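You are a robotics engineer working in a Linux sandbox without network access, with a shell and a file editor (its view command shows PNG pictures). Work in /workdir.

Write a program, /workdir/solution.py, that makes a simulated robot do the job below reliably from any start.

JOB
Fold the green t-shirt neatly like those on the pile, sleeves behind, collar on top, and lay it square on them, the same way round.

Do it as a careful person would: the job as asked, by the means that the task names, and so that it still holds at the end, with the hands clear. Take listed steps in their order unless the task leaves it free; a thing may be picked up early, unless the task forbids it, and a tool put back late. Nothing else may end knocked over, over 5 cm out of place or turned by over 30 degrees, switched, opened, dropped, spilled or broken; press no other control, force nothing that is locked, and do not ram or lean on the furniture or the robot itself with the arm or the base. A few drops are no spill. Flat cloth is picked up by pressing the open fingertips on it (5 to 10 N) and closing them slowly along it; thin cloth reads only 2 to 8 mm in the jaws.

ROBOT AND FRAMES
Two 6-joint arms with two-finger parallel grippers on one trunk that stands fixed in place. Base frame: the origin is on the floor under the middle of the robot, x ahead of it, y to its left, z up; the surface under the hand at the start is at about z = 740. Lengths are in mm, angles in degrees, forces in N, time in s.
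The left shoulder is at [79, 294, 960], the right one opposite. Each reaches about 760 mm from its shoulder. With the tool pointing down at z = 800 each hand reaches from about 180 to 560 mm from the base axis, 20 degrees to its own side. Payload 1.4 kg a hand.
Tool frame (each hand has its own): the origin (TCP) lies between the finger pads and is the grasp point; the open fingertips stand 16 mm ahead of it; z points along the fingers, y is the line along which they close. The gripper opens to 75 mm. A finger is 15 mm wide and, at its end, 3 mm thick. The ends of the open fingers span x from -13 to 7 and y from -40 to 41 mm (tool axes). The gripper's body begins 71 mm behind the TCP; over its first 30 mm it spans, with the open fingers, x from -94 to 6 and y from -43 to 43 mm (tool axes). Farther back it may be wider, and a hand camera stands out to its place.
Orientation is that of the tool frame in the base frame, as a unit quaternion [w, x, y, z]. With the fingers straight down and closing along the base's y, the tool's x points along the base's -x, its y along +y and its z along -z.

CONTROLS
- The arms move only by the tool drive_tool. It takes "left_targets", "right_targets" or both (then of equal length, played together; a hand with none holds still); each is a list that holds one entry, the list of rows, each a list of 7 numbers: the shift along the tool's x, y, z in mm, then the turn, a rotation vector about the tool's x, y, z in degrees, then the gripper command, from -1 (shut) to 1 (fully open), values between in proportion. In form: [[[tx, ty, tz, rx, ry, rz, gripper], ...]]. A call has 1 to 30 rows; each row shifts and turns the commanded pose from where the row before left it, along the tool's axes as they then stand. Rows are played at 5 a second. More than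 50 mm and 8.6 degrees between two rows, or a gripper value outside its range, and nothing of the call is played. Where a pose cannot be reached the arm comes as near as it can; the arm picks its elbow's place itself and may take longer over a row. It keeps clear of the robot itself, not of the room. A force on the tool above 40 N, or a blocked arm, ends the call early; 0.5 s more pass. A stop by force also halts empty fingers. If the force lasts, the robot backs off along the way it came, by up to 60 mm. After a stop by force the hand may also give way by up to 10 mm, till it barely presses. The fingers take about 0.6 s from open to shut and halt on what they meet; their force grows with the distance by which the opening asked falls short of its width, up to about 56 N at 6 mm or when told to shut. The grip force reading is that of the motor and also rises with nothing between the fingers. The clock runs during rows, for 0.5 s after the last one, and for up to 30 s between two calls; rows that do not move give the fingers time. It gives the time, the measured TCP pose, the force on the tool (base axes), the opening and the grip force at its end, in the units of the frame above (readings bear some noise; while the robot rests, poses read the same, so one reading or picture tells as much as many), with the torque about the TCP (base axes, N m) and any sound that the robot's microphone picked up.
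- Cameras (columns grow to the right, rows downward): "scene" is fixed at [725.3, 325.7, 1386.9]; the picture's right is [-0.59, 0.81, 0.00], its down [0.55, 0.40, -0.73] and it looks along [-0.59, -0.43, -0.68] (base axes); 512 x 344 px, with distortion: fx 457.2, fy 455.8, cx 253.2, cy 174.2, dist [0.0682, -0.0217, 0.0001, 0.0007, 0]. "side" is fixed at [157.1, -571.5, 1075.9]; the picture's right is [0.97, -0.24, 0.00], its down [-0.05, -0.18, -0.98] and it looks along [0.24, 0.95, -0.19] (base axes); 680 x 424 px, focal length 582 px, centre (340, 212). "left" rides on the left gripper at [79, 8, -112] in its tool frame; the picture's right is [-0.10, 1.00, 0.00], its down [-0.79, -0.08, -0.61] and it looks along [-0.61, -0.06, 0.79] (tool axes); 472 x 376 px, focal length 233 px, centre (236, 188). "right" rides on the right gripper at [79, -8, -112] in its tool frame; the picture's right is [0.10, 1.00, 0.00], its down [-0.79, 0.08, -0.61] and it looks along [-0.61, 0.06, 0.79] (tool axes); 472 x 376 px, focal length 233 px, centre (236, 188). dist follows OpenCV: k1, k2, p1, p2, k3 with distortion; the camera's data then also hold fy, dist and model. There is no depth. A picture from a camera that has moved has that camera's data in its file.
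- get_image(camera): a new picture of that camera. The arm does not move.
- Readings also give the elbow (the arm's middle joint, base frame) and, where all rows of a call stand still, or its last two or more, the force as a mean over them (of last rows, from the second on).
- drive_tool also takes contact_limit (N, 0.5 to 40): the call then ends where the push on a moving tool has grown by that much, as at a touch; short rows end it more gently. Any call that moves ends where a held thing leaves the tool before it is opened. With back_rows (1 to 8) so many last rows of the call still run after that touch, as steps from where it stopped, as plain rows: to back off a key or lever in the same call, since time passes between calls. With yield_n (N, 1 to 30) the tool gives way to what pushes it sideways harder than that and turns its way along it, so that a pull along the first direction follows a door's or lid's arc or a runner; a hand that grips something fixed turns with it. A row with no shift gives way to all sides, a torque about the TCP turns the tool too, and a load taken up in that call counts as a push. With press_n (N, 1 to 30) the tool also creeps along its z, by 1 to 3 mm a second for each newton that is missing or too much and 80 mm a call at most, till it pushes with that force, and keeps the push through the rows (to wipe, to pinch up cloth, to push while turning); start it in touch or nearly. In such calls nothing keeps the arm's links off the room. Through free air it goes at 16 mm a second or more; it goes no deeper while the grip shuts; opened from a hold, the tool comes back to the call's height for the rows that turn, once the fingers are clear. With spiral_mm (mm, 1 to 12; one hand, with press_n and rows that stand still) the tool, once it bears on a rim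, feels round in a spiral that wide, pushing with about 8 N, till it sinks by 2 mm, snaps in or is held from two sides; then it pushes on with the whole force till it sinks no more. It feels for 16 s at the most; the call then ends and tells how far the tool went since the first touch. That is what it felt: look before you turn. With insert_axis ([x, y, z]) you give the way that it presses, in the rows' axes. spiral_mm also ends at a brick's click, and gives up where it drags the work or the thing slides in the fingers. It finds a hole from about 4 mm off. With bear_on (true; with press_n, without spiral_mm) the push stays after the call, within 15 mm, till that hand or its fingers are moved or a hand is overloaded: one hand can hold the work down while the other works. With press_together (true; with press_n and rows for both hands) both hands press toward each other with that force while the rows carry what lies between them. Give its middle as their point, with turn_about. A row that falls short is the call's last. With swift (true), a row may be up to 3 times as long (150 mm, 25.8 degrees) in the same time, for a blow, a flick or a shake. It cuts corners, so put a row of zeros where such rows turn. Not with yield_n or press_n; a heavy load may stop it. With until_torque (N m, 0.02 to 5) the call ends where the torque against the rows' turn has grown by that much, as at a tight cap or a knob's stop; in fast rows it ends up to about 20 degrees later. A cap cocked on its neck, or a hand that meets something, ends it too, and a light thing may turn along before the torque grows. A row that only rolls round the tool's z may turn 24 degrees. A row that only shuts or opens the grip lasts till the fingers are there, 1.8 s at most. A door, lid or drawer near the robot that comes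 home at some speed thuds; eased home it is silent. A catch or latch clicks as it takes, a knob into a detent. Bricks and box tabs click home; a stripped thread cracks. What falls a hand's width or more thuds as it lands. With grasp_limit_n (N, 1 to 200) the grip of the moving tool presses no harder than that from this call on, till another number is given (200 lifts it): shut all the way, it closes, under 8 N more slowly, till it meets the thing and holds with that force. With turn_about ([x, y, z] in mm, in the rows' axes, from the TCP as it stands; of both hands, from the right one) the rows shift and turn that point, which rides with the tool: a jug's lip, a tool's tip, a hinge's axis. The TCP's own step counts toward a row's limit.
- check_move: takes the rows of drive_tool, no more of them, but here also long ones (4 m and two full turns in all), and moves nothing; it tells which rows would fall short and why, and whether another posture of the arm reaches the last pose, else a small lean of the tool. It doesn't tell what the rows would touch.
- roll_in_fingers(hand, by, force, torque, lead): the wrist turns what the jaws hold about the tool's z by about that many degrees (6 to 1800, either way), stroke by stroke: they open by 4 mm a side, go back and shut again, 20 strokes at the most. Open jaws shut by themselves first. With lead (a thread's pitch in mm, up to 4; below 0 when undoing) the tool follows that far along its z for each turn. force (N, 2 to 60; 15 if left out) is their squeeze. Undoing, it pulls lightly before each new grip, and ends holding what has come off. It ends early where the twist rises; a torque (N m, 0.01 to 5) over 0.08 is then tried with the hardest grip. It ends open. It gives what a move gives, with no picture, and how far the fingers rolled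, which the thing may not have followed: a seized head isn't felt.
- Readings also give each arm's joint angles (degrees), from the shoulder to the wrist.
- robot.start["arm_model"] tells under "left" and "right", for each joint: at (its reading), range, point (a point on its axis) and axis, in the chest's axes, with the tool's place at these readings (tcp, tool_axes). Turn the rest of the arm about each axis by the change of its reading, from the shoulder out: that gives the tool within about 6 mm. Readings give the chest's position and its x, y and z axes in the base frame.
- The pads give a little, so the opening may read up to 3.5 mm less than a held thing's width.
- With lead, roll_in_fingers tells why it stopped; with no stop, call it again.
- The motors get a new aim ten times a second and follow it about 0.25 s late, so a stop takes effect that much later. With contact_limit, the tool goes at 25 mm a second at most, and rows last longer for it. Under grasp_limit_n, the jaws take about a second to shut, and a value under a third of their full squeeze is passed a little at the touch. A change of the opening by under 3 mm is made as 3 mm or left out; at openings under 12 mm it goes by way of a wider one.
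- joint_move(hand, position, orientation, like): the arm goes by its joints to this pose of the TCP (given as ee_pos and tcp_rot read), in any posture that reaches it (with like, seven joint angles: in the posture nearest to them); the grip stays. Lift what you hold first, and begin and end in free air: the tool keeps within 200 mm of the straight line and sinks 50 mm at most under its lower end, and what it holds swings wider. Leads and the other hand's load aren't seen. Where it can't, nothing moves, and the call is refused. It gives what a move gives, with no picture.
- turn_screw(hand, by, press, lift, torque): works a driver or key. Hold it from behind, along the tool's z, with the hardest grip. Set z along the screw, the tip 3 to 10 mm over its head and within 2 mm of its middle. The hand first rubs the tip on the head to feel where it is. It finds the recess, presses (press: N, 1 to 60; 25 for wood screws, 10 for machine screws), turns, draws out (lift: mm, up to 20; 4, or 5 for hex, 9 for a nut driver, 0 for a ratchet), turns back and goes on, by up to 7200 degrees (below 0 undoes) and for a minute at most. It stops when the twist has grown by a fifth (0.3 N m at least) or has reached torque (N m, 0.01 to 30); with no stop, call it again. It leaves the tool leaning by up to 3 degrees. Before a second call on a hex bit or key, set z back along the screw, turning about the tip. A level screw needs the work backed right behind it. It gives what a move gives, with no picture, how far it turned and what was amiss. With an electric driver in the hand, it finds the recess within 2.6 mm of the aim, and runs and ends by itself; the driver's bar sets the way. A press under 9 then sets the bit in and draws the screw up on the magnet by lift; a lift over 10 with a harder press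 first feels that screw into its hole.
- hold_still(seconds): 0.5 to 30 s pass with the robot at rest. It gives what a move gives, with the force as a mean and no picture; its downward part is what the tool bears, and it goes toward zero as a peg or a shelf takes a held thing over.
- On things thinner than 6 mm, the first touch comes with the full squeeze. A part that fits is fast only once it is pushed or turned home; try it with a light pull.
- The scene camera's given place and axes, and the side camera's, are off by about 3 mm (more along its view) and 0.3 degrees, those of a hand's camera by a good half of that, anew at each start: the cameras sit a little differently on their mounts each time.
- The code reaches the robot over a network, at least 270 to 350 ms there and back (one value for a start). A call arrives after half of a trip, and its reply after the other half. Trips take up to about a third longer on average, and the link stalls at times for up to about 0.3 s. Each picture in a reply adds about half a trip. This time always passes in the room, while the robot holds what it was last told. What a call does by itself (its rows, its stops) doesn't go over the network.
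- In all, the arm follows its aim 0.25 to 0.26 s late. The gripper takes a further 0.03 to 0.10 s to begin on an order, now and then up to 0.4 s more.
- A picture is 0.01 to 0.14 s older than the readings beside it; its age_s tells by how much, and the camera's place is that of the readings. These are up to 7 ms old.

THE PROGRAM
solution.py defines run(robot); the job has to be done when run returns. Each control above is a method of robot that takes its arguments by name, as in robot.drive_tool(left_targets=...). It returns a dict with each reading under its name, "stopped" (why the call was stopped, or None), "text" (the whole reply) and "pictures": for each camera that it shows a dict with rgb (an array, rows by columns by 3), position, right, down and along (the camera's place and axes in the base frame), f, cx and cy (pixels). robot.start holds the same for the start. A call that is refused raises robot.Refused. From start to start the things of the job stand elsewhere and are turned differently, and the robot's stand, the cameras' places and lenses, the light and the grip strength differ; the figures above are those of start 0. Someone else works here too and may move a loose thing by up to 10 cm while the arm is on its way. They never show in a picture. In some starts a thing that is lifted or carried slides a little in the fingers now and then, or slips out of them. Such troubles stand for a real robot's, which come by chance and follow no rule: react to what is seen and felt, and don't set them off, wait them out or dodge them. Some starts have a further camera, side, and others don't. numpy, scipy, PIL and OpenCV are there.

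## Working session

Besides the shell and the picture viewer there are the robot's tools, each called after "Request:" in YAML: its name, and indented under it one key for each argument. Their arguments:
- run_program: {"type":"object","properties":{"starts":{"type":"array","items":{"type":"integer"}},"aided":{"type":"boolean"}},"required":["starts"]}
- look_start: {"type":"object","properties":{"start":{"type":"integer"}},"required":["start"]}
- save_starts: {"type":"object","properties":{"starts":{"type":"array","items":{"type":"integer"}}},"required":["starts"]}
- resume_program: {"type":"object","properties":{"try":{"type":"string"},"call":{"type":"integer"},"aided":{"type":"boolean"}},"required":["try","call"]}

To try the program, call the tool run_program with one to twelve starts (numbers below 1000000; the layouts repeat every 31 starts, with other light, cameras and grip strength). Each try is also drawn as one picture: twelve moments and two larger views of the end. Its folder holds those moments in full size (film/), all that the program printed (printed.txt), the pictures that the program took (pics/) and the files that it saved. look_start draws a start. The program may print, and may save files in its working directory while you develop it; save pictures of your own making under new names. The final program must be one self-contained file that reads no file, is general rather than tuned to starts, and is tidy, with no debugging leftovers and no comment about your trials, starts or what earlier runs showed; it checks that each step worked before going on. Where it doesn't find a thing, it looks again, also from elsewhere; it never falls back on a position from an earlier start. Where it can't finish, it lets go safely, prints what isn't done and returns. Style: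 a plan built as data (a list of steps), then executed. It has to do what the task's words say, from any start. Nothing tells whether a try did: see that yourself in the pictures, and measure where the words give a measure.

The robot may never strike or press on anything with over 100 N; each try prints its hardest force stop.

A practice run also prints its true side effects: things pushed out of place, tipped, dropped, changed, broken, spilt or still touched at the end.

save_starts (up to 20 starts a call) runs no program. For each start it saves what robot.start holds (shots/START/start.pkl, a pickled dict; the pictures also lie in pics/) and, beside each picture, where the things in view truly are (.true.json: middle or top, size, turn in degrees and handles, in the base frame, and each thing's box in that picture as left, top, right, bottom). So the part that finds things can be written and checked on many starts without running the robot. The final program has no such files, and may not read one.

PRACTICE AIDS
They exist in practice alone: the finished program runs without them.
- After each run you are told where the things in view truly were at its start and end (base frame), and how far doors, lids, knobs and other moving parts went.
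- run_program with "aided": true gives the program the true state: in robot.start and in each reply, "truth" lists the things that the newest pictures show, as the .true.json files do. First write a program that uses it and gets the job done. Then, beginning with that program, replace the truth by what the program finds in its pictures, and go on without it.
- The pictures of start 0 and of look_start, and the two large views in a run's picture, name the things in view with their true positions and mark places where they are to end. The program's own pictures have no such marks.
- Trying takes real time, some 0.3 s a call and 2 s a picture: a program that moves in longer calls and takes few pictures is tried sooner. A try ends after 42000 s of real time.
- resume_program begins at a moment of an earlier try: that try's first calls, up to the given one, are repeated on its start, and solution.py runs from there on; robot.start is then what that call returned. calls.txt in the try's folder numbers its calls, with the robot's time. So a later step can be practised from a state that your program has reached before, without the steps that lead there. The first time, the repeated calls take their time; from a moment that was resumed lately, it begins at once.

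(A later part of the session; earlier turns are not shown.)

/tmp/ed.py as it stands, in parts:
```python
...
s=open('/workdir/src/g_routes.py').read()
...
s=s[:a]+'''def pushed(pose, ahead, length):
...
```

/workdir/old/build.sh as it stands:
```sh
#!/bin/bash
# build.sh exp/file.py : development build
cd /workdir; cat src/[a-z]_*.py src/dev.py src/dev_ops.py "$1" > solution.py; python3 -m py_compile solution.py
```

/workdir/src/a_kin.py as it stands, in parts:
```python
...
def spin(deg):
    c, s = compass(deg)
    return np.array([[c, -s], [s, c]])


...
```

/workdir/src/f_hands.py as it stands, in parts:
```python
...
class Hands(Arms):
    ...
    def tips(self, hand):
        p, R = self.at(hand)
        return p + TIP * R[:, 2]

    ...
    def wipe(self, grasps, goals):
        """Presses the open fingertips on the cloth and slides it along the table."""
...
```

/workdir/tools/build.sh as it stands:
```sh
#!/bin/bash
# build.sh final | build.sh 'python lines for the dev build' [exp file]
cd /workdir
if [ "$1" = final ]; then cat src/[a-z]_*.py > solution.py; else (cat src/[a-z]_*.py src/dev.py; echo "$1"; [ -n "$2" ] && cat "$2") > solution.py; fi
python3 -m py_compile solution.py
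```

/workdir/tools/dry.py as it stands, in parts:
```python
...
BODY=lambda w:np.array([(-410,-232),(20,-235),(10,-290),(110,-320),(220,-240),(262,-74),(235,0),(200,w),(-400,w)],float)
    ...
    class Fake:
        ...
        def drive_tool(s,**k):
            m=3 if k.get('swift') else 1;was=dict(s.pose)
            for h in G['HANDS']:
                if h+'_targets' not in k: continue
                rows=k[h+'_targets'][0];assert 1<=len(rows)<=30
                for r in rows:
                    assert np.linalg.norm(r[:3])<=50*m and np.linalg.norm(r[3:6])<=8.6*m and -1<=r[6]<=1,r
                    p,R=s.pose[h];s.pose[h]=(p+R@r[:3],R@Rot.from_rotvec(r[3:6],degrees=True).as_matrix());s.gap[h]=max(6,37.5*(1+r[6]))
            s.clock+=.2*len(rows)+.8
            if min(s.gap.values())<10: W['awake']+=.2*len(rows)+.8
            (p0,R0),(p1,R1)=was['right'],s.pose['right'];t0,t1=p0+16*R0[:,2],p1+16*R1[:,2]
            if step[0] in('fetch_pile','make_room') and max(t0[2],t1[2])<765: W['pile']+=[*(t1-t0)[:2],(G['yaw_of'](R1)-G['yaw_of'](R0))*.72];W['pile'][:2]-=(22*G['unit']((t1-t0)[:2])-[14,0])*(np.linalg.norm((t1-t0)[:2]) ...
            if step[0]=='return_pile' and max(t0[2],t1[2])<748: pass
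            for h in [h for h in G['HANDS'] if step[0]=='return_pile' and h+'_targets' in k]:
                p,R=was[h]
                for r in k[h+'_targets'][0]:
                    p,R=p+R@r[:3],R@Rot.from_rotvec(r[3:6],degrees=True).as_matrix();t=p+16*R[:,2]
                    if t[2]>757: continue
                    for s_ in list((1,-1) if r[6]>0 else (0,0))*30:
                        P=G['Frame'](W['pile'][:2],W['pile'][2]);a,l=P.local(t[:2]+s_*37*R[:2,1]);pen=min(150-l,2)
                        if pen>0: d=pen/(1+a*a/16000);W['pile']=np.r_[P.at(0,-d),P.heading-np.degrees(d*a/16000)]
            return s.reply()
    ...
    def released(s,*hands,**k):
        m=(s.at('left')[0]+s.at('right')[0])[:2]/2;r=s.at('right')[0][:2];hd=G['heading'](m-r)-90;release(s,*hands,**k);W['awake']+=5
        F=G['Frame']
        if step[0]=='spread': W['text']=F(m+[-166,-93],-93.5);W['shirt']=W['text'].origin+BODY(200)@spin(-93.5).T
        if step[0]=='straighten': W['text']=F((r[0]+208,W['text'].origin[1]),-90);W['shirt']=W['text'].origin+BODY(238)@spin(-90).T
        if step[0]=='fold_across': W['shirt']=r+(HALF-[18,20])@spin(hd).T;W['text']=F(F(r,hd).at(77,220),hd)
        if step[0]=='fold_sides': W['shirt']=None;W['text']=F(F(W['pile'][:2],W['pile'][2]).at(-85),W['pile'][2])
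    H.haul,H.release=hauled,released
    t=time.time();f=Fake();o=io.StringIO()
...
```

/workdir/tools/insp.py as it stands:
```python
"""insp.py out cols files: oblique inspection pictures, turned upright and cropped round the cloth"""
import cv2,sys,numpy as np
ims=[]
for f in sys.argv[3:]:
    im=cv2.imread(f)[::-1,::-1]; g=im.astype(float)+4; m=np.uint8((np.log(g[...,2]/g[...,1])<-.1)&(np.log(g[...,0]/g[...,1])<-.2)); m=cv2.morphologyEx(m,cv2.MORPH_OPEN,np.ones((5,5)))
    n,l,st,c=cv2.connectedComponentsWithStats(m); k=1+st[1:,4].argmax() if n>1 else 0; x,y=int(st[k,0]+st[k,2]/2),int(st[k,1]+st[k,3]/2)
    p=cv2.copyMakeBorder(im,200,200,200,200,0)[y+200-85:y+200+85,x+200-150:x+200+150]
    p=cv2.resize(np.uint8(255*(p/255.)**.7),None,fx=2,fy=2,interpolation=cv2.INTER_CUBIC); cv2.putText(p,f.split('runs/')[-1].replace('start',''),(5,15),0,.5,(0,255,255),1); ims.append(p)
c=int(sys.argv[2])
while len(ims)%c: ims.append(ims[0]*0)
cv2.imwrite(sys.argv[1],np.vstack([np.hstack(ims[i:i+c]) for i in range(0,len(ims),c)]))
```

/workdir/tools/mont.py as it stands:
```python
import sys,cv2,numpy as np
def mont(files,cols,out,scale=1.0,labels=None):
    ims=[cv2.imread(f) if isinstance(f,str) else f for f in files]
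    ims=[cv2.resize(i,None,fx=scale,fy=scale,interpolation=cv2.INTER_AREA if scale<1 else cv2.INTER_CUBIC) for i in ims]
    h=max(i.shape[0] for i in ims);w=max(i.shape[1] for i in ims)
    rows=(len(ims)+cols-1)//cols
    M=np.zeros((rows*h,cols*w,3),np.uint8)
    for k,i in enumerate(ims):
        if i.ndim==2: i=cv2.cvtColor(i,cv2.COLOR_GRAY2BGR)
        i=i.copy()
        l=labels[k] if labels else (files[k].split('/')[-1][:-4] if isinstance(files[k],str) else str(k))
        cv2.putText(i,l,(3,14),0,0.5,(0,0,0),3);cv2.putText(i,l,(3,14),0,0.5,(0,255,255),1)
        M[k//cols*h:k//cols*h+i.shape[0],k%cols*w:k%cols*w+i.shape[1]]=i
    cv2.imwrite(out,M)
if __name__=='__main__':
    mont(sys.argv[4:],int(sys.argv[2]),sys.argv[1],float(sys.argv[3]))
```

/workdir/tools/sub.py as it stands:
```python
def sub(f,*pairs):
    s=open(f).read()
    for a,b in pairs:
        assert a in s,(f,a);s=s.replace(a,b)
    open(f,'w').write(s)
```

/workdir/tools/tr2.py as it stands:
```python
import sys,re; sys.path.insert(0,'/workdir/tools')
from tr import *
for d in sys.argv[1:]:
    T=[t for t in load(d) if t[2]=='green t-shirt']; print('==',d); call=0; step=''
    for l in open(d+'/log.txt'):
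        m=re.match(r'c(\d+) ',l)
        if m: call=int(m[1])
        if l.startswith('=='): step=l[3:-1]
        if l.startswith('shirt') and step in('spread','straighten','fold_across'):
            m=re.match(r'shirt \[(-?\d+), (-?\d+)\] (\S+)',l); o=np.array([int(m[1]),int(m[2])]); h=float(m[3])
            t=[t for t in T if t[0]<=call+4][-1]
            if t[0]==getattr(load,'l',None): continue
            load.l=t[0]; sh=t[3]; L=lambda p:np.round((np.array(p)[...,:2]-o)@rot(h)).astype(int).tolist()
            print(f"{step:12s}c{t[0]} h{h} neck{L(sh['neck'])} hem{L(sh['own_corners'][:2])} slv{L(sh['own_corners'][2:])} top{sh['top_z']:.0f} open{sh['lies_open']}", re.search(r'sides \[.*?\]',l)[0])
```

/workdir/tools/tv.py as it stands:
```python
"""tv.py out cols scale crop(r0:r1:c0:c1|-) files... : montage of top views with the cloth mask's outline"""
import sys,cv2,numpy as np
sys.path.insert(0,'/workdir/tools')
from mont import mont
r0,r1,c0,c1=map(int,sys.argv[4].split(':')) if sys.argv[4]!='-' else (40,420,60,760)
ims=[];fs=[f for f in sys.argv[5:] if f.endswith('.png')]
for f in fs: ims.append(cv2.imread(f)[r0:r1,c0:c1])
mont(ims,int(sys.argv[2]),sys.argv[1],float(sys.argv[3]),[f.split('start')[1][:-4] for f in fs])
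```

```bash
cd /workdir && sed -n '/== return_pile/,$p' /tmp/dry/x_start3/log.txt | cut -c1-170 | head -24; sed -n '/== fold_across/,$p' /tmp/dry/x_start8/log.txt | cut -c1-200 | head -24
```

```text
== return_pile
pile [443, -210] -9 L348 W276 neck4 fill0.97
push left 1.0 e 10 to [427, -295] -12 home [420, -439] 13
c288 304s r0 n1     
c289 307s r0 n11      | l [486, -10, 894] l45 e[0, 0, 0] F[0, 0, 0] g75.0
c290 308s r0 n5      | l [486, -10, 767] l45 e[0, 0, 0] F[0, 0, 0] g75.0
c291 310s r0 n2      | l [482, -38, 767] l45 e[0, 0, 0] F[0, 0, 0] g75.0
c292 311s r0 n2      | l [477, -64, 764] l45 e[0, 0, 0] F[0, 0, 0] g75.0
c293 312s r0 n2      | l [475, -93, 764] l45 e[0, 0, 0] F[0, 0, 0] g75.0
c294 313s r0 n2      | l [472, -122, 764] l45 e[0, 0, 0] F[0, 0, 0] g75.0
c295 314s r0 n2      | l [468, -151, 764] l45 e[0, 0, 0] F[0, 0, 0] g75.0
c296 315s r0 n1      | l [477, -112, 774] l45 e[0, 0, 0] F[0, 0, 0] g75.0
c297 317s r0 n4      | l [476, -111, 894] l48 e[0, 0, 0] F[0, 0, 0] g75.0
c298 319s r0 n4     
c300 320s r0 n4     
c302 323s r0 n11      | l [439, 96, 1107] l28 e[0, 0, 0] F[0, 0, 0] g75.0 | r [373, -529, 1089] l28 e[0, 0, 0] F[0, 0, -1] g75.0
c305 325s r0 n3     
c308 326s r0 n3     
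c311 327s r0 n3     
pile [443, -210] -9 L348 W276 neck4 fill0.97
push left 1.0 e 10 to [427, -295] -12 home [420, -439] 13
c314 329s r0 n5     
c315 332s r0 n11      | l [486, -10, 894] l45 e[0, 0, 0] F[0, 0, 0] g75.0
c316 334s r0 n5      | l [486, -10, 767] l45 e[0, 0, 0] F[0, 0, 0] g75.0
== fold_across
pile [457, -507] 15 L347 W276 neck5 fill0.97
shirt [560, -4] -93.5 n1 sides [236.0, 202.0] back [410.0, 406.0, 403.0] front [243.0, 263.0, 236.0, 223.0, 211.0]
c107 96s r0 n1     
c108 98s r0 n6      | r [361, 97, 861] l7 e[0, 0, 0] F[0, 0, 0] g60.0
c110 99s r0 n3      | r [362, 97, 769] l4 e[0, 0, 0] F[0, 0, 0] g60.0
c111 102s r0 n11      | r [362, 97, 745] l4 e[0, 0, 0] F[0, 0, 0] g6.0
pinched [('right', [363, 97], -4, [0, 0], 6.0)]
c112 104s r0 n6      | r [359, 91, 770] l28 e[0, 0, 0] F[0, 0, 0] g6.0
c113 107s r0 n7      | l [663, 80, 856] l48 e[0, 0, 0] F[1, -1, 0] g60.0
c114 108s r0 n3      | l [664, 80, 769] l40 e[0, 0, 0] F[1, -1, 0] g60.0
c115 111s r0 n11      | l [664, 80, 745] l39 e[0, 0, 0] F[1, -1, 0] g6.0
pinched [('left', [674, 78], -8, [0, 0], 6.0)]
c116 113s r0 n6      | l [587, 139, 902] l40 e[0, 0, 0] F[1, -1, 0] g6.0 | r [292, 30, 905] l23 e[0, 0, 0] F[0, 0, 0] g6.0
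c117 114s r0 n1      | l [597, 142, 902] l40 e[0, 0, 0] F[1, -1, 0] g6.0 | r [283, 27, 905] l23 e[0, 0, 0] F[0, 0, 0] g6.0
c118 115s r0 n1      | l [607, 145, 902] l40 e[0, 0, 0] F[1, -1, 0] g6.0 | r [272, 23, 905] l23 e[0, 0, 0] F[0, 0, 0] g6.0
c119 116s r0 n1      | l [618, 149, 902] l40 e[0, 0, 0] F[1, -1, 0] g6.0 | r [262, 20, 905] l23 e[0, 0, 0] F[0, 0, 0] g6.0
c120 117s r0 n1      | l [628, 152, 902] l40 e[0, 0, 0] F[1, -1, 0] g6.0 | r [252, 16, 905] l23 e[0, 0, 0] F[0, 0, 0] g6.0
c121 118s r0 n1      | l [639, 156, 902] l40 e[0, 0, 0] F[1, -1, 0] g6.0 | r [241, 13, 905] l23 e[0, 0, 0] F[0, 0, 0] g6.0
# fold_across Trouble the hands do not hold the two ends of one edge
c122 120s r0 n5      | l [639, 156, 787] l40 e[0, 0, 0] F[1, -1, 0] g6.0 | r [241, 17, 791] l7 e[0, 0, 0] F[0, 0, 0] g6.0
c123 122s r0 n5      | l [639, 156, 857] l40 e[0, 0, 0] F[1, -1, 0] g30.0 | r [241, 17, 861] l7 e[0, 0, 0] F[0, 0, 0] g30.0
c124 124s r0 n7      | l [365, 400, 1087] l15 e[0, 0, 0] F[1, -1, 0] g75.0 | r [365, -400, 1087] l15 e[0, 0, 0] F[0, 0, 0] g75.0
== return_pile
```

```bash
cd /workdir && python3 - <<'EOF'
import sys; sys.path.insert(0,'tools')
from sub import sub
sub('tools/dry.py',("if t[2]>757: continue","if t[2]>763: continue"),
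("W['text']=F(m+[-166,-93],-93.5)","W['text']=F(m+[-176,-93],-93.5)"),
("    H.haul,H.release=hauled,released","""    wipe=H.wipe
    def wiped(s,*a):
        wipe(s,*a);W['text']=G['Frame']((s.tips('right')[0]+228,W['text'].origin[1]),-86);W['shirt']=W['text'].origin+BODY(238)@spin(-86).T
    H.haul,H.release,H.wipe=hauled,released,wiped"""))
EOF
(python3 tools/dry.py 3 8 12 19 > /tmp/d1.txt & python3 tools/dry.py 15 20 24 26 > /tmp/d2.txt; wait; cat /tmp/d1.txt /tmp/d2.txt | cut -c1-420); sed -n '/== spread/,/== fold_across/p' /tmp/dry/x_start19/log.txt | cut -c1-170 | tail -22
```

```text
3 sim 379 awake 100 cpu 13 [] staging [440, -210] -10.0;  ; ;  home [4, -13] 2
8 sim 361 awake 91 cpu 13 [] staging [450, -160] -10.0;  ; ;  home [7, -15] 0
12 sim 358 awake 137 cpu 13 [] staging [520, -180] -10.0;  ; ;  home [-6, -7] -1
19 sim 399 awake 133 cpu 14 [] staging [440, -150] -10.0;  ; ;  home [-5, -13] -3
15 sim 360 awake 91 cpu 13 ['spread:c58 LOWX 227'] staging [450, -170] -10.0;  ; ;  home [-5, -14] 2
20 sim 356 awake 91 cpu 13 ['spread:c54 LOWX 213', 'spread:c56 LOWX 213', 'spread:c57 LOWX 213', 'spread:c58 LOWX 209'] staging [470, -200] -10.0;  ; ;  home [-6, -12] 2
24 sim 354 awake 134 cpu 13 [] staging [480, -170] -10.0;  ; ;  home [0, -2] -1
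26 sim 408 awake 135 cpu 14 [] staging [500, -190] -14.0;  ; ;  home [3, -9] 0
CHECKPOINT 4 call 126 wall 3
== straighten
pile [379, -474] 1 L346 W276 neck4 fill0.97
c127 113s r0 n5     
c128 115s r0 n10     
shirt [550, -4] -93.5 n1 sides [236.0, 202.0] back [410.0, 406.0, 403.0] front [243.0, 263.0, 236.0, 223.0, 211.0]
c130 117s r0 n6      | l [368, 373, 861] l0 e[0, 0, 0] F[-1, 0, -1] g48.8 | r [321, -140, 861] l0 e[0, 0, 0] F[0, 0, 0] g48.8
c132 119s r0 n6      | l [368, 373, 749] l0 e[0, 0, 0] F[-1, 0, -1] g48.8 | r [321, -140, 750] l0 e[0, 0, 0] F[0, 0, 0] g48.8
c133 121s r0 n6      | l [245, 383, 754] l19 e[0, 0, 0] F[-1, 0, -1] g48.8 | r [245, -150, 754] l19 e[0, 0, 0] F[0, 0, 0] g48.8
c134 123s r0 n3      | l [245, 383, 832] l19 e[0, 0, 0] F[-1, 0, -1] g48.8 | r [245, -150, 832] l19 e[0, 0, 0] F[0, 0, 0] g48.8
c135 125s r0 n9      | r [295, -470, 1031] l9 e[0, 0, 0] F[0, 0, 0] g75.0
c137 127s r0 n4     
c139 129s r0 n6      | l [439, 96, 1107] l28 e[0, 0, 0] F[-1, 0, -1] g75.0 | r [373, -529, 1089] l28 e[0, 0, 0] F[0, 0, 0] g75.0
c142 130s r0 n3     
c145 132s r0 n3     
c148 133s r0 n3     
pile [379, -474] 1 L346 W276 neck4 fill0.97
c151 135s r0 n5     
c152 138s r0 n10     
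shirt [468, -4] -86.0 n1 sides [237.0, 241.0] back [409.0, 406.0, 404.0] front [244.0, 263.0, 236.0, 225.0, 214.0]
CHECKPOINT 5 call 153 wall 4
== fold_across
```

```bash
cd /workdir && mkdir -p old/v045 && cp src/*.py old/v045/ && tools/build.sh ''
```

```text
(no output)
```

Request:
run_program:
  starts: [744,745,746,748,749,750,752,756]
  aided: true

```text
start 744: the program ran to its end; ended at 548 s after 391 calls; force stops 0; side effects: none; picture: runs/045_start744/film.png
truly, at the start (base frame, mm): green t-shirt middle [424.0, 78.0, 761.0], its own corners (two of the hem, then the upper outer ends) [[334.0, 193.0, 741.0], [448.0, 83.0, 745.0], [302.0, 122.0, 744.0], [417.0, 260.0, 741.0]], the middle of its top edge [537.0, 116.0, 741.0], 24% lying open
truly, at the end (base frame, mm): green t-shirt middle [506.0, -424.0, 791.0], its own corners (two of the hem, then the upper outer ends) [[652.0, -360.0, 781.0], [636.0, -509.0, 788.0], [535.0, -404.0, 799.0], [577.0, -425.0, 780.0]], the middle of its top edge [686.0, -416.0, 781.0], 31% lying open; folded green t-shirt middle [522.0, -423.0, 769.0], turned -87.0 degrees; folded green t-shirt middle [524.0, -410.0, 749.0], turned -88.0 degrees
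span 545; span 439; staging [500, -190] -10.0; span 286; top826 [[-176,-127],[141,-142],[155,153],[-170,146]] n[166,-3]; top819 [[-177,-142],[141,-145],[155,153],[-170,146]] n[165,-3]; stack [503, -201] -7 L355 W308 neck-6 fill0.96; home [20, 7] -2

start 745: the program ran to its end; ended at 604 s after 425 calls; force stops 0; side effects: none; picture: runs/045_start745/film.png
truly, at the start (base frame, mm): green t-shirt middle [406.0, 56.0, 761.0], its own corners (two of the hem, then the upper outer ends) [[277.0, 124.0, 741.0], [425.0, 71.0, 745.0], [277.0, 46.0, 744.0], [325.0, 219.0, 741.0]], the middle of its top edge [493.0, 137.0, 741.0], 24% lying open
truly, at the end (base frame, mm): green t-shirt middle [430.0, -482.0, 790.0], its own corners (two of the hem, then the upper outer ends) [[590.0, -427.0, 781.0], [546.0, -560.0, 788.0], [462.0, -450.0, 787.0], [471.0, -502.0, 786.0]], the middle of its top edge [618.0, -487.0, 781.0], 31% lying open; folded green t-shirt middle [439.0, -483.0, 769.0], turned -91.0 degrees; folded green t-shirt middle [443.0, -474.0, 749.0], turned -92.0 degrees
span 560; span 440; staging [440, -160] -10.0; span 279; top819 [[-177,-136],[145,-137],[162,142],[-157,151]] n[181,3]; see_stack Again the shirt's lettering was not made out; top814 [[-170,-154],[143,-139],[162,142],[-162,144]] n[180,1]; stack [445, -164] -10 L364 W305 neck-4 fill0.97; home [26, 4] -3

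start 746: the program ran to its end; ended at 502 s after 362 calls; force stops 0; side effects: none; picture: runs/045_start746/film.png
truly, at the start (base frame, mm): green t-shirt middle [455.0, 87.0, 761.0], its own corners (two of the hem, then the upper outer ends) [[319.0, 140.0, 741.0], [473.0, 104.0, 745.0], [328.0, 62.0, 744.0], [356.0, 239.0, 741.0]], the middle of its top edge [533.0, 177.0, 741.0], 24% lying open; folded green t-shirt middle [462.0, -370.0, 769.0], turned -96.0 degrees; folded green t-shirt middle [466.0, -371.0, 749.0], turned -99.0 degrees
truly, at the end (base frame, mm): green t-shirt middle [447.0, -361.0, 790.0], its own corners (two of the hem, then the upper outer ends) [[572.0, -362.0, 781.0], [531.0, -489.0, 795.0], [493.0, -359.0, 788.0], [484.0, -391.0, 780.0]], the middle of its top edge [630.0, -418.0, 781.0], 32% lying open; folded green t-shirt middle [479.0, -355.0, 769.0], turned -108.0 degrees; folded green t-shirt middle [484.0, -335.0, 749.0], turned -108.0 degrees
span 535; span 426; staging [470, -180] -10.0; span 283; top828 [[-180,-129],[142,-126],[149,141],[-194,138]] n[166,-1]; top820 [[-182,-164],[143,-141],[148,131],[-193,134]] n[164,-13]; stack [460, -203] -9 L366 W313 neck-2 fill0.96; home [10, 4] -8

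start 748: the program ran to its end; ended at 515 s after 368 calls; force stops 0; side effects: none; picture: runs/045_start748/film.png
truly, at the start (base frame, mm): green t-shirt middle [377.0, 16.0, 761.0], its own corners (two of the hem, then the upper outer ends) [[294.0, 136.0, 741.0], [401.0, 20.0, 745.0], [257.0, 67.0, 744.0], [380.0, 197.0, 741.0]], the middle of its top edge [492.0, 46.0, 741.0], 24% lying open; folded green t-shirt middle [439.0, -482.0, 769.0], turned -80.0 degrees; folded green t-shirt middle [441.0, -470.0, 749.0], turned -82.0 degrees
truly, at the end (base frame, mm): green t-shirt middle [444.0, -463.0, 790.0], its own corners (two of the hem, then the upper outer ends) [[592.0, -421.0, 781.0], [533.0, -528.0, 796.0], [495.0, -459.0, 783.0], [450.0, -471.0, 780.0]], the middle of its top edge [622.0, -452.0, 781.0], 31% lying open; folded green t-shirt middle [458.0, -464.0, 769.0], turned -92.0 degrees; folded green t-shirt middle [461.0, -453.0, 749.0], turned -92.0 degrees
span 534; span 435; staging [440, -170] -10.0; span 281; top826 [[-160,-138],[145,-135],[153,147],[-176,149]] n[164,18]; top820 [[-162,-145],[145,-136],[153,147],[-176,149]] n[164,17]; stack [444, -183] -10 L348 W307 neck17 fill0.97; home [25, 13] -11

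start 749: the program ran to its end; ended at 505 s after 365 calls; force stops 0; side effects: none; picture: runs/045_start749/film.png
truly, at the start (base frame, mm): green t-shirt middle [442.0, 91.0, 761.0], its own corners (two of the hem, then the upper outer ends) [[342.0, 197.0, 741.0], [465.0, 98.0, 745.0], [316.0, 123.0, 744.0], [418.0, 271.0, 741.0]], the middle of its top edge [550.0, 138.0, 741.0], 24% lying open
truly, at the end (base frame, mm): green t-shirt middle [462.0, -459.0, 789.0], its own corners (two of the hem, then the upper outer ends) [[632.0, -418.0, 781.0], [548.0, -544.0, 786.0], [472.0, -437.0, 788.0], [539.0, -497.0, 784.0]], the middle of its top edge [644.0, -505.0, 781.0], 32% lying open; folded green t-shirt middle [486.0, -454.0, 769.0], turned -101.0 degrees; folded green t-shirt middle [489.0, -446.0, 749.0], turned -103.0 degrees
span 564; span 432; staging [510, -180] -10.0; span 276; top817 [[-192,-158],[144,-140],[153,151],[-176,139]] n[165,-20]; top812 [[-190,-167],[145,-141],[153,150],[-176,139]] n[165,-20]; stack [504, -190] -5 L360 W307 neck-20 fill0.98; home [-4, -14] 2

start 750: the program ran to its end; ended at 526 s after 392 calls; force stops 0; side effects: none; picture: runs/045_start750/film.png
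truly, at the start (base frame, mm): green t-shirt middle [434.0, 30.0, 761.0], its own corners (two of the hem, then the upper outer ends) [[324.0, 126.0, 741.0], [456.0, 40.0, 745.0], [306.0, 50.0, 744.0], [392.0, 207.0, 741.0]], the middle of its top edge [538.0, 88.0, 741.0], 24% lying open
truly, at the end (base frame, mm): green t-shirt middle [451.0, -552.0, 788.0], its own corners (two of the hem, then the upper outer ends) [[622.0, -465.0, 781.0], [548.0, -646.0, 793.0], [502.0, -558.0, 793.0], [508.0, -567.0, 784.0]], the middle of its top edge [626.0, -562.0, 781.0], 31% lying open; folded green t-shirt middle [461.0, -534.0, 769.0], turned -94.0 degrees; folded green t-shirt middle [467.0, -532.0, 749.0], turned -93.0 degrees
span 561; span 448; staging [500, -190] -10.0; span 289; top827 [[-173,-158],[135,-163],[155,144],[-170,130]] n[166,-16]; top814 [[-170,-174],[149,-148],[155,144],[-170,130]] n[165,-17]; stack [497, -209] -8 L352 W310 neck-14 fill0.97; home [15, 8] 5

start 752: the program ran to its end; ended at 464 s after 341 calls; force stops 0; side effects: none; picture: runs/045_start752/film.png
truly, at the start (base frame, mm): green t-shirt middle [389.0, -13.0, 761.0], its own corners (two of the hem, then the upper outer ends) [[249.0, 29.0, 741.0], [405.0, 5.0, 745.0], [264.0, -48.0, 744.0], [279.0, 131.0, 741.0]], the middle of its top edge [460.0, 82.0, 741.0], 24% lying open; folded green t-shirt middle [472.0, -517.0, 769.0], turned -72.0 degrees; folded green t-shirt middle [472.0, -514.0, 749.0], turned -74.0 degrees
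truly, at the end (base frame, mm): green t-shirt middle [496.0, -531.0, 790.0], its own corners (two of the hem, then the upper outer ends) [[611.0, -435.0, 788.0], [608.0, -554.0, 782.0], [487.0, -489.0, 792.0], [588.0, -523.0, 780.0]], the middle of its top edge [683.0, -497.0, 779.0], 32% lying open; folded green t-shirt middle [495.0, -526.0, 769.0], turned -72.0 degrees; folded green t-shirt middle [493.0, -504.0, 749.0], turned -78.0 degrees
span 527; span 391; staging [440, -210] -10.0; span 277; top827 [[-171,-143],[165,-148],[174,148],[-154,126]] n[186,-29]; top817 [[-167,-155],[166,-150],[174,148],[-154,126]] n[186,-29]; stack [462, -221] -3 L364 W300 neck-29 fill0.98; home [38, -10] 1

start 756: the program ran to its end; ended at 482 s after 341 calls; force stops 0; side effects: none; picture: runs/045_start756/film.png
truly, at the start (base frame, mm): green t-shirt middle [407.0, 17.0, 761.0], its own corners (two of the hem, then the upper outer ends) [[277.0, 84.0, 741.0], [426.0, 32.0, 745.0], [278.0, 6.0, 744.0], [324.0, 179.0, 741.0]], the middle of its top edge [494.0, 99.0, 741.0], 24% lying open; folded green t-shirt middle [495.0, -426.0, 769.0], turned -107.0 degrees; folded green t-shirt middle [498.0, -416.0, 749.0], turned -109.0 degrees
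truly, at the end (base frame, mm): green t-shirt middle [486.0, -419.0, 792.0], its own corners (two of the hem, then the upper outer ends) [[617.0, -453.0, 781.0], [538.0, -573.0, 797.0], [545.0, -451.0, 786.0], [516.0, -438.0, 780.0]], the middle of its top edge [658.0, -467.0, 781.0], 30% lying open; folded green t-shirt middle [513.0, -429.0, 769.0], turned -115.0 degrees; folded green t-shirt middle [519.0, -403.0, 749.0], turned -111.0 degrees
span 513; span 400; staging [510, -180] -10.0; span 284; top833 [[-159,-145],[134,-137],[123,154],[-169,121]] n[148,29]; top833 [[-181,-138],[133,-140],[123,151],[-169,120]] n[147,28]; stack [501, -194] -12 L335 W309 neck21 fill0.96; home [11, -7] -4
```

```bash
cd /workdir && python3 tools/tv.py v/a.png 4 1.8 130:370:370:610 runs/045_start*/top*_smooth.png 2>&1 | tail -1; ls runs/045_start*/top*_smooth.png
```

```text
runs/045_start744/top08_smooth.png
runs/045_start745/top08_smooth.png
runs/045_start745/top09_smooth.png
runs/045_start746/top09_smooth.png
runs/045_start748/top08_smooth.png
runs/045_start749/top08_smooth.png
runs/045_start750/top09_smooth.png
runs/045_start752/top07_smooth.png
runs/045_start756/top07_smooth.png
```

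View /workdir/v/a.png

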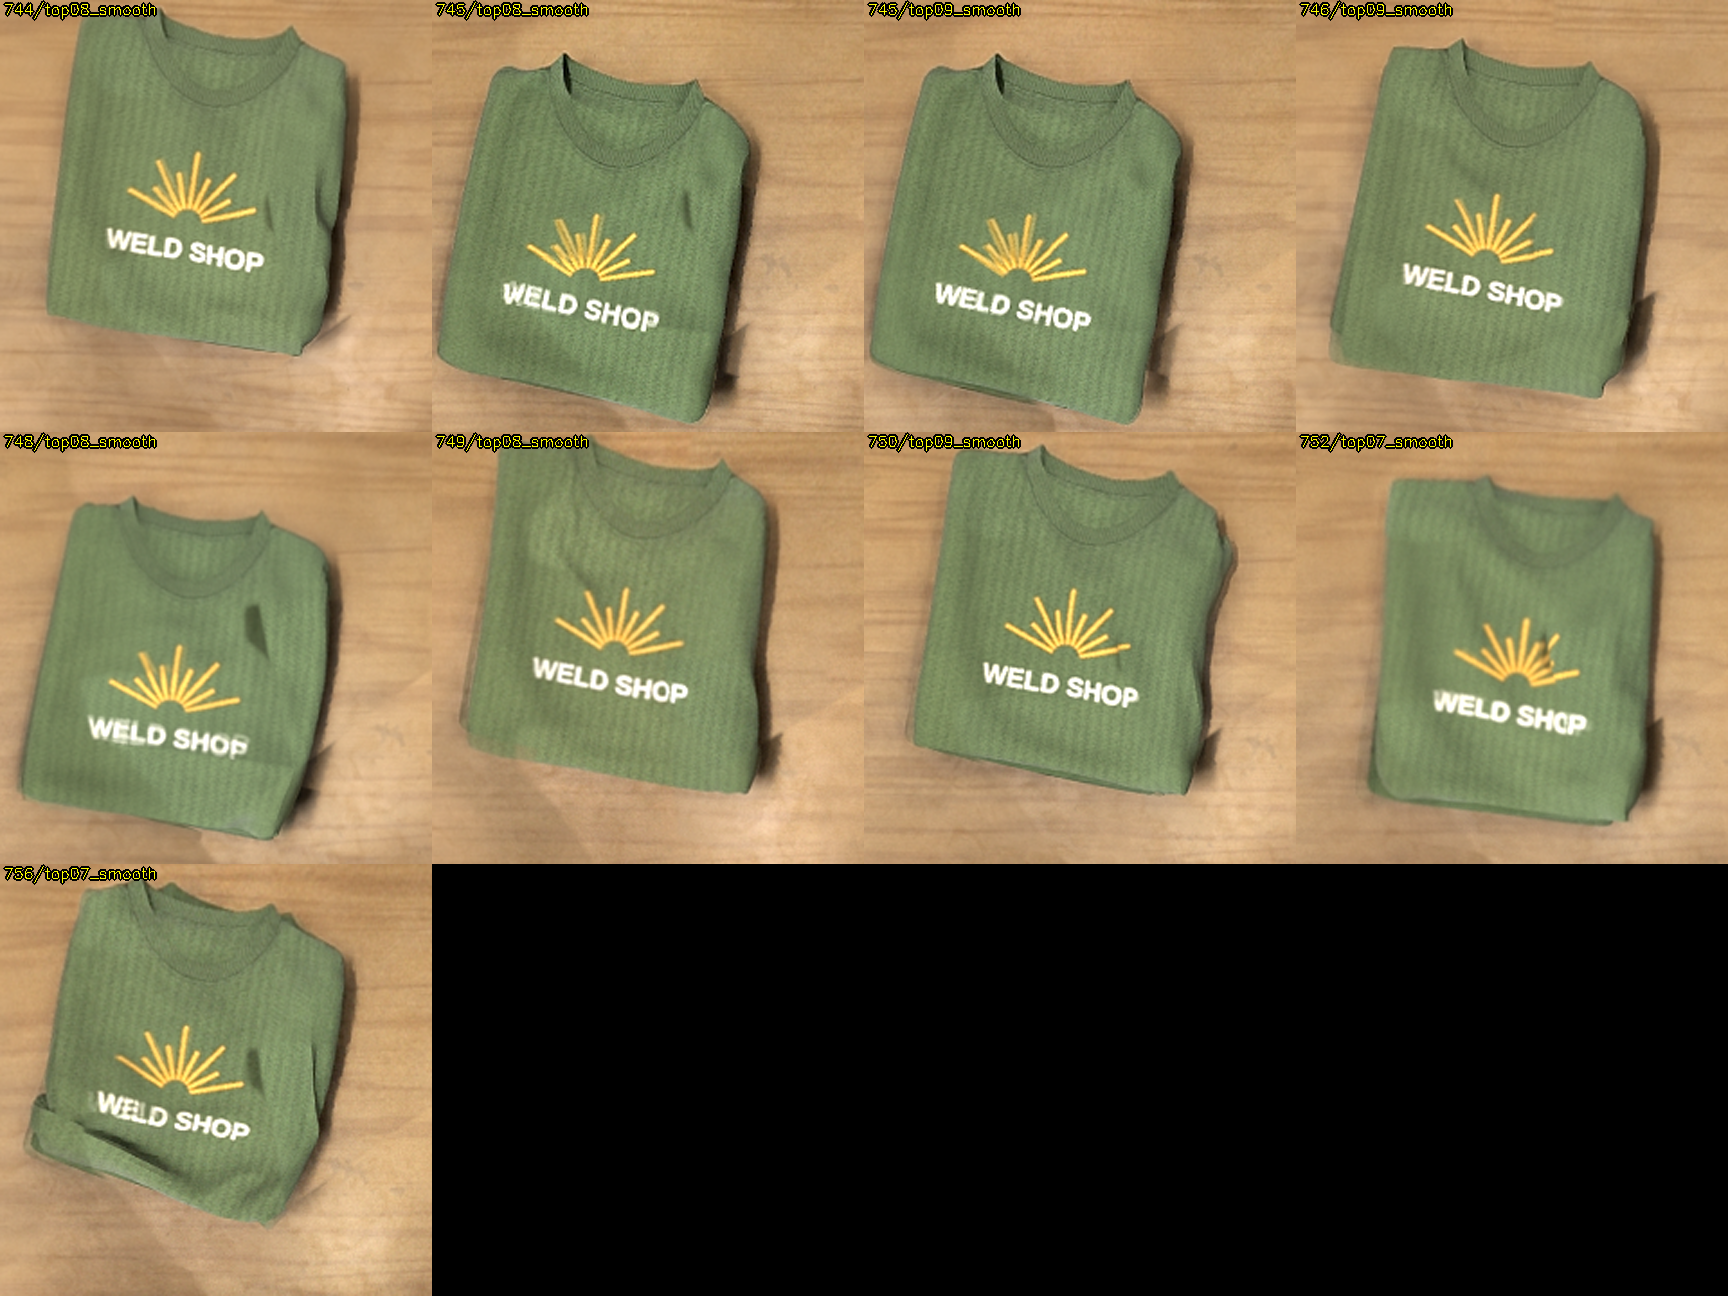

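```bash
cd /workdir && python3 tools/insp.py v/a.png 4 runs/045_start*/insp_a_R.png runs/045_start*/insp_a_L.png; python3 tools/tv.py v/b.png 4 .85 90:400:110:510 runs/045_start*/top*_spread.png runs/045_start*/top*_straighten.png 2>&1 | tail -1; python3 tools/tr2.py runs/045_* | grep -v "^spread" | cut -c1-150
```

```text
== runs/045_start744
straighten  c109 h-87.5 neck[216, 10] hem[[-420, 199], [-422, -212]] slv[[110, -269], [98, 151]] top768 open0.87 sides [244.0, 228.0]
fold_across c142 h-22.6 neck[247, -1] hem[[187, 214], [194, -213]] slv[[139, -245], [116, 264]] top802 open0.5 sides [245.0, 244.0]
== runs/045_start745
straighten  c110 h-85.4 neck[226, 9] hem[[-405, 209], [-415, -197]] slv[[106, -272], [102, 140]] top767 open0.85 sides [235.0, 226.0]
fold_across c143 h-19.9 neck[263, -8] hem[[234, 214], [180, -225]] slv[[137, -266], [102, 262]] top776 open0.51 sides [234.0, 227.0]
== runs/045_start746
straighten  c133 h-84.9 neck[148, 8] hem[[-411, 237], [-412, -193]] slv[[105, -238], [131, 137]] top773 open0.8 sides [236.0, 214.0]
fold_across c166 h-21.7 neck[264, -8] hem[[206, 237], [188, -191]] slv[[137, -276], [118, 273]] top780 open0.51 sides [236.0, 232.0]
== runs/045_start748
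straighten  c109 h-85.8 neck[87, 31] hem[[-411, 219], [-416, -198]] slv[[92, -232], [110, 146]] top783 open0.76 sides [237.0, 221.0]
fold_across c142 h-21.1 neck[264, -2] hem[[198, 170], [173, -197]] slv[[148, -269], [145, 258]] top775 open0.48 sides [246.0, 188.0]
== runs/045_start749
straighten  c110 h-85.6 neck[250, 20] hem[[-408, 224], [-408, -188]] slv[[117, -226], [137, 147]] top767 open0.87 sides [229.0, 235.0]
fold_across c143 h-19.5 neck[256, -20] hem[[224, 211], [199, -185]] slv[[117, -253], [164, 274]] top783 open0.51 sides [234.0, 243.0]
== runs/045_start750
straighten  c110 h-88.2 neck[221, 17] hem[[-427, 237], [-417, -211]] slv[[115, -266], [90, 182]] top767 open0.89 sides [241.0, 237.0]
fold_across c143 h-20.6 neck[250, -11] hem[[225, 206], [175, -204]] slv[[148, -252], [130, 243]] top791 open0.48 sides [246.0, 180.0]
== runs/045_start752
straighten  c86 h-87.3 neck[209, 11] hem[[-394, 245], [-416, -211]] slv[[115, -225], [138, 169]] top784 open0.82 sides [248.0, 191.0]
fold_across c118 h-22.7 neck[266, -35] hem[[210, 209], [163, -234]] slv[[162, -250], [185, 240]] top784 open0.45 sides [246.0, 218.0]
== runs/045_start756
straighten  c86 h-82.3 neck[73, 21] hem[[-404, 215], [-400, -170]] slv[[80, -256], [132, 181]] top803 open0.71 sides [236.0, 187.0]
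fold_across c119 h-22.1 neck[255, 4] hem[[200, 238], [184, -188]] slv[[133, -244], [154, 286]] top777 open0.48 sides [228.0, 239.0]
```

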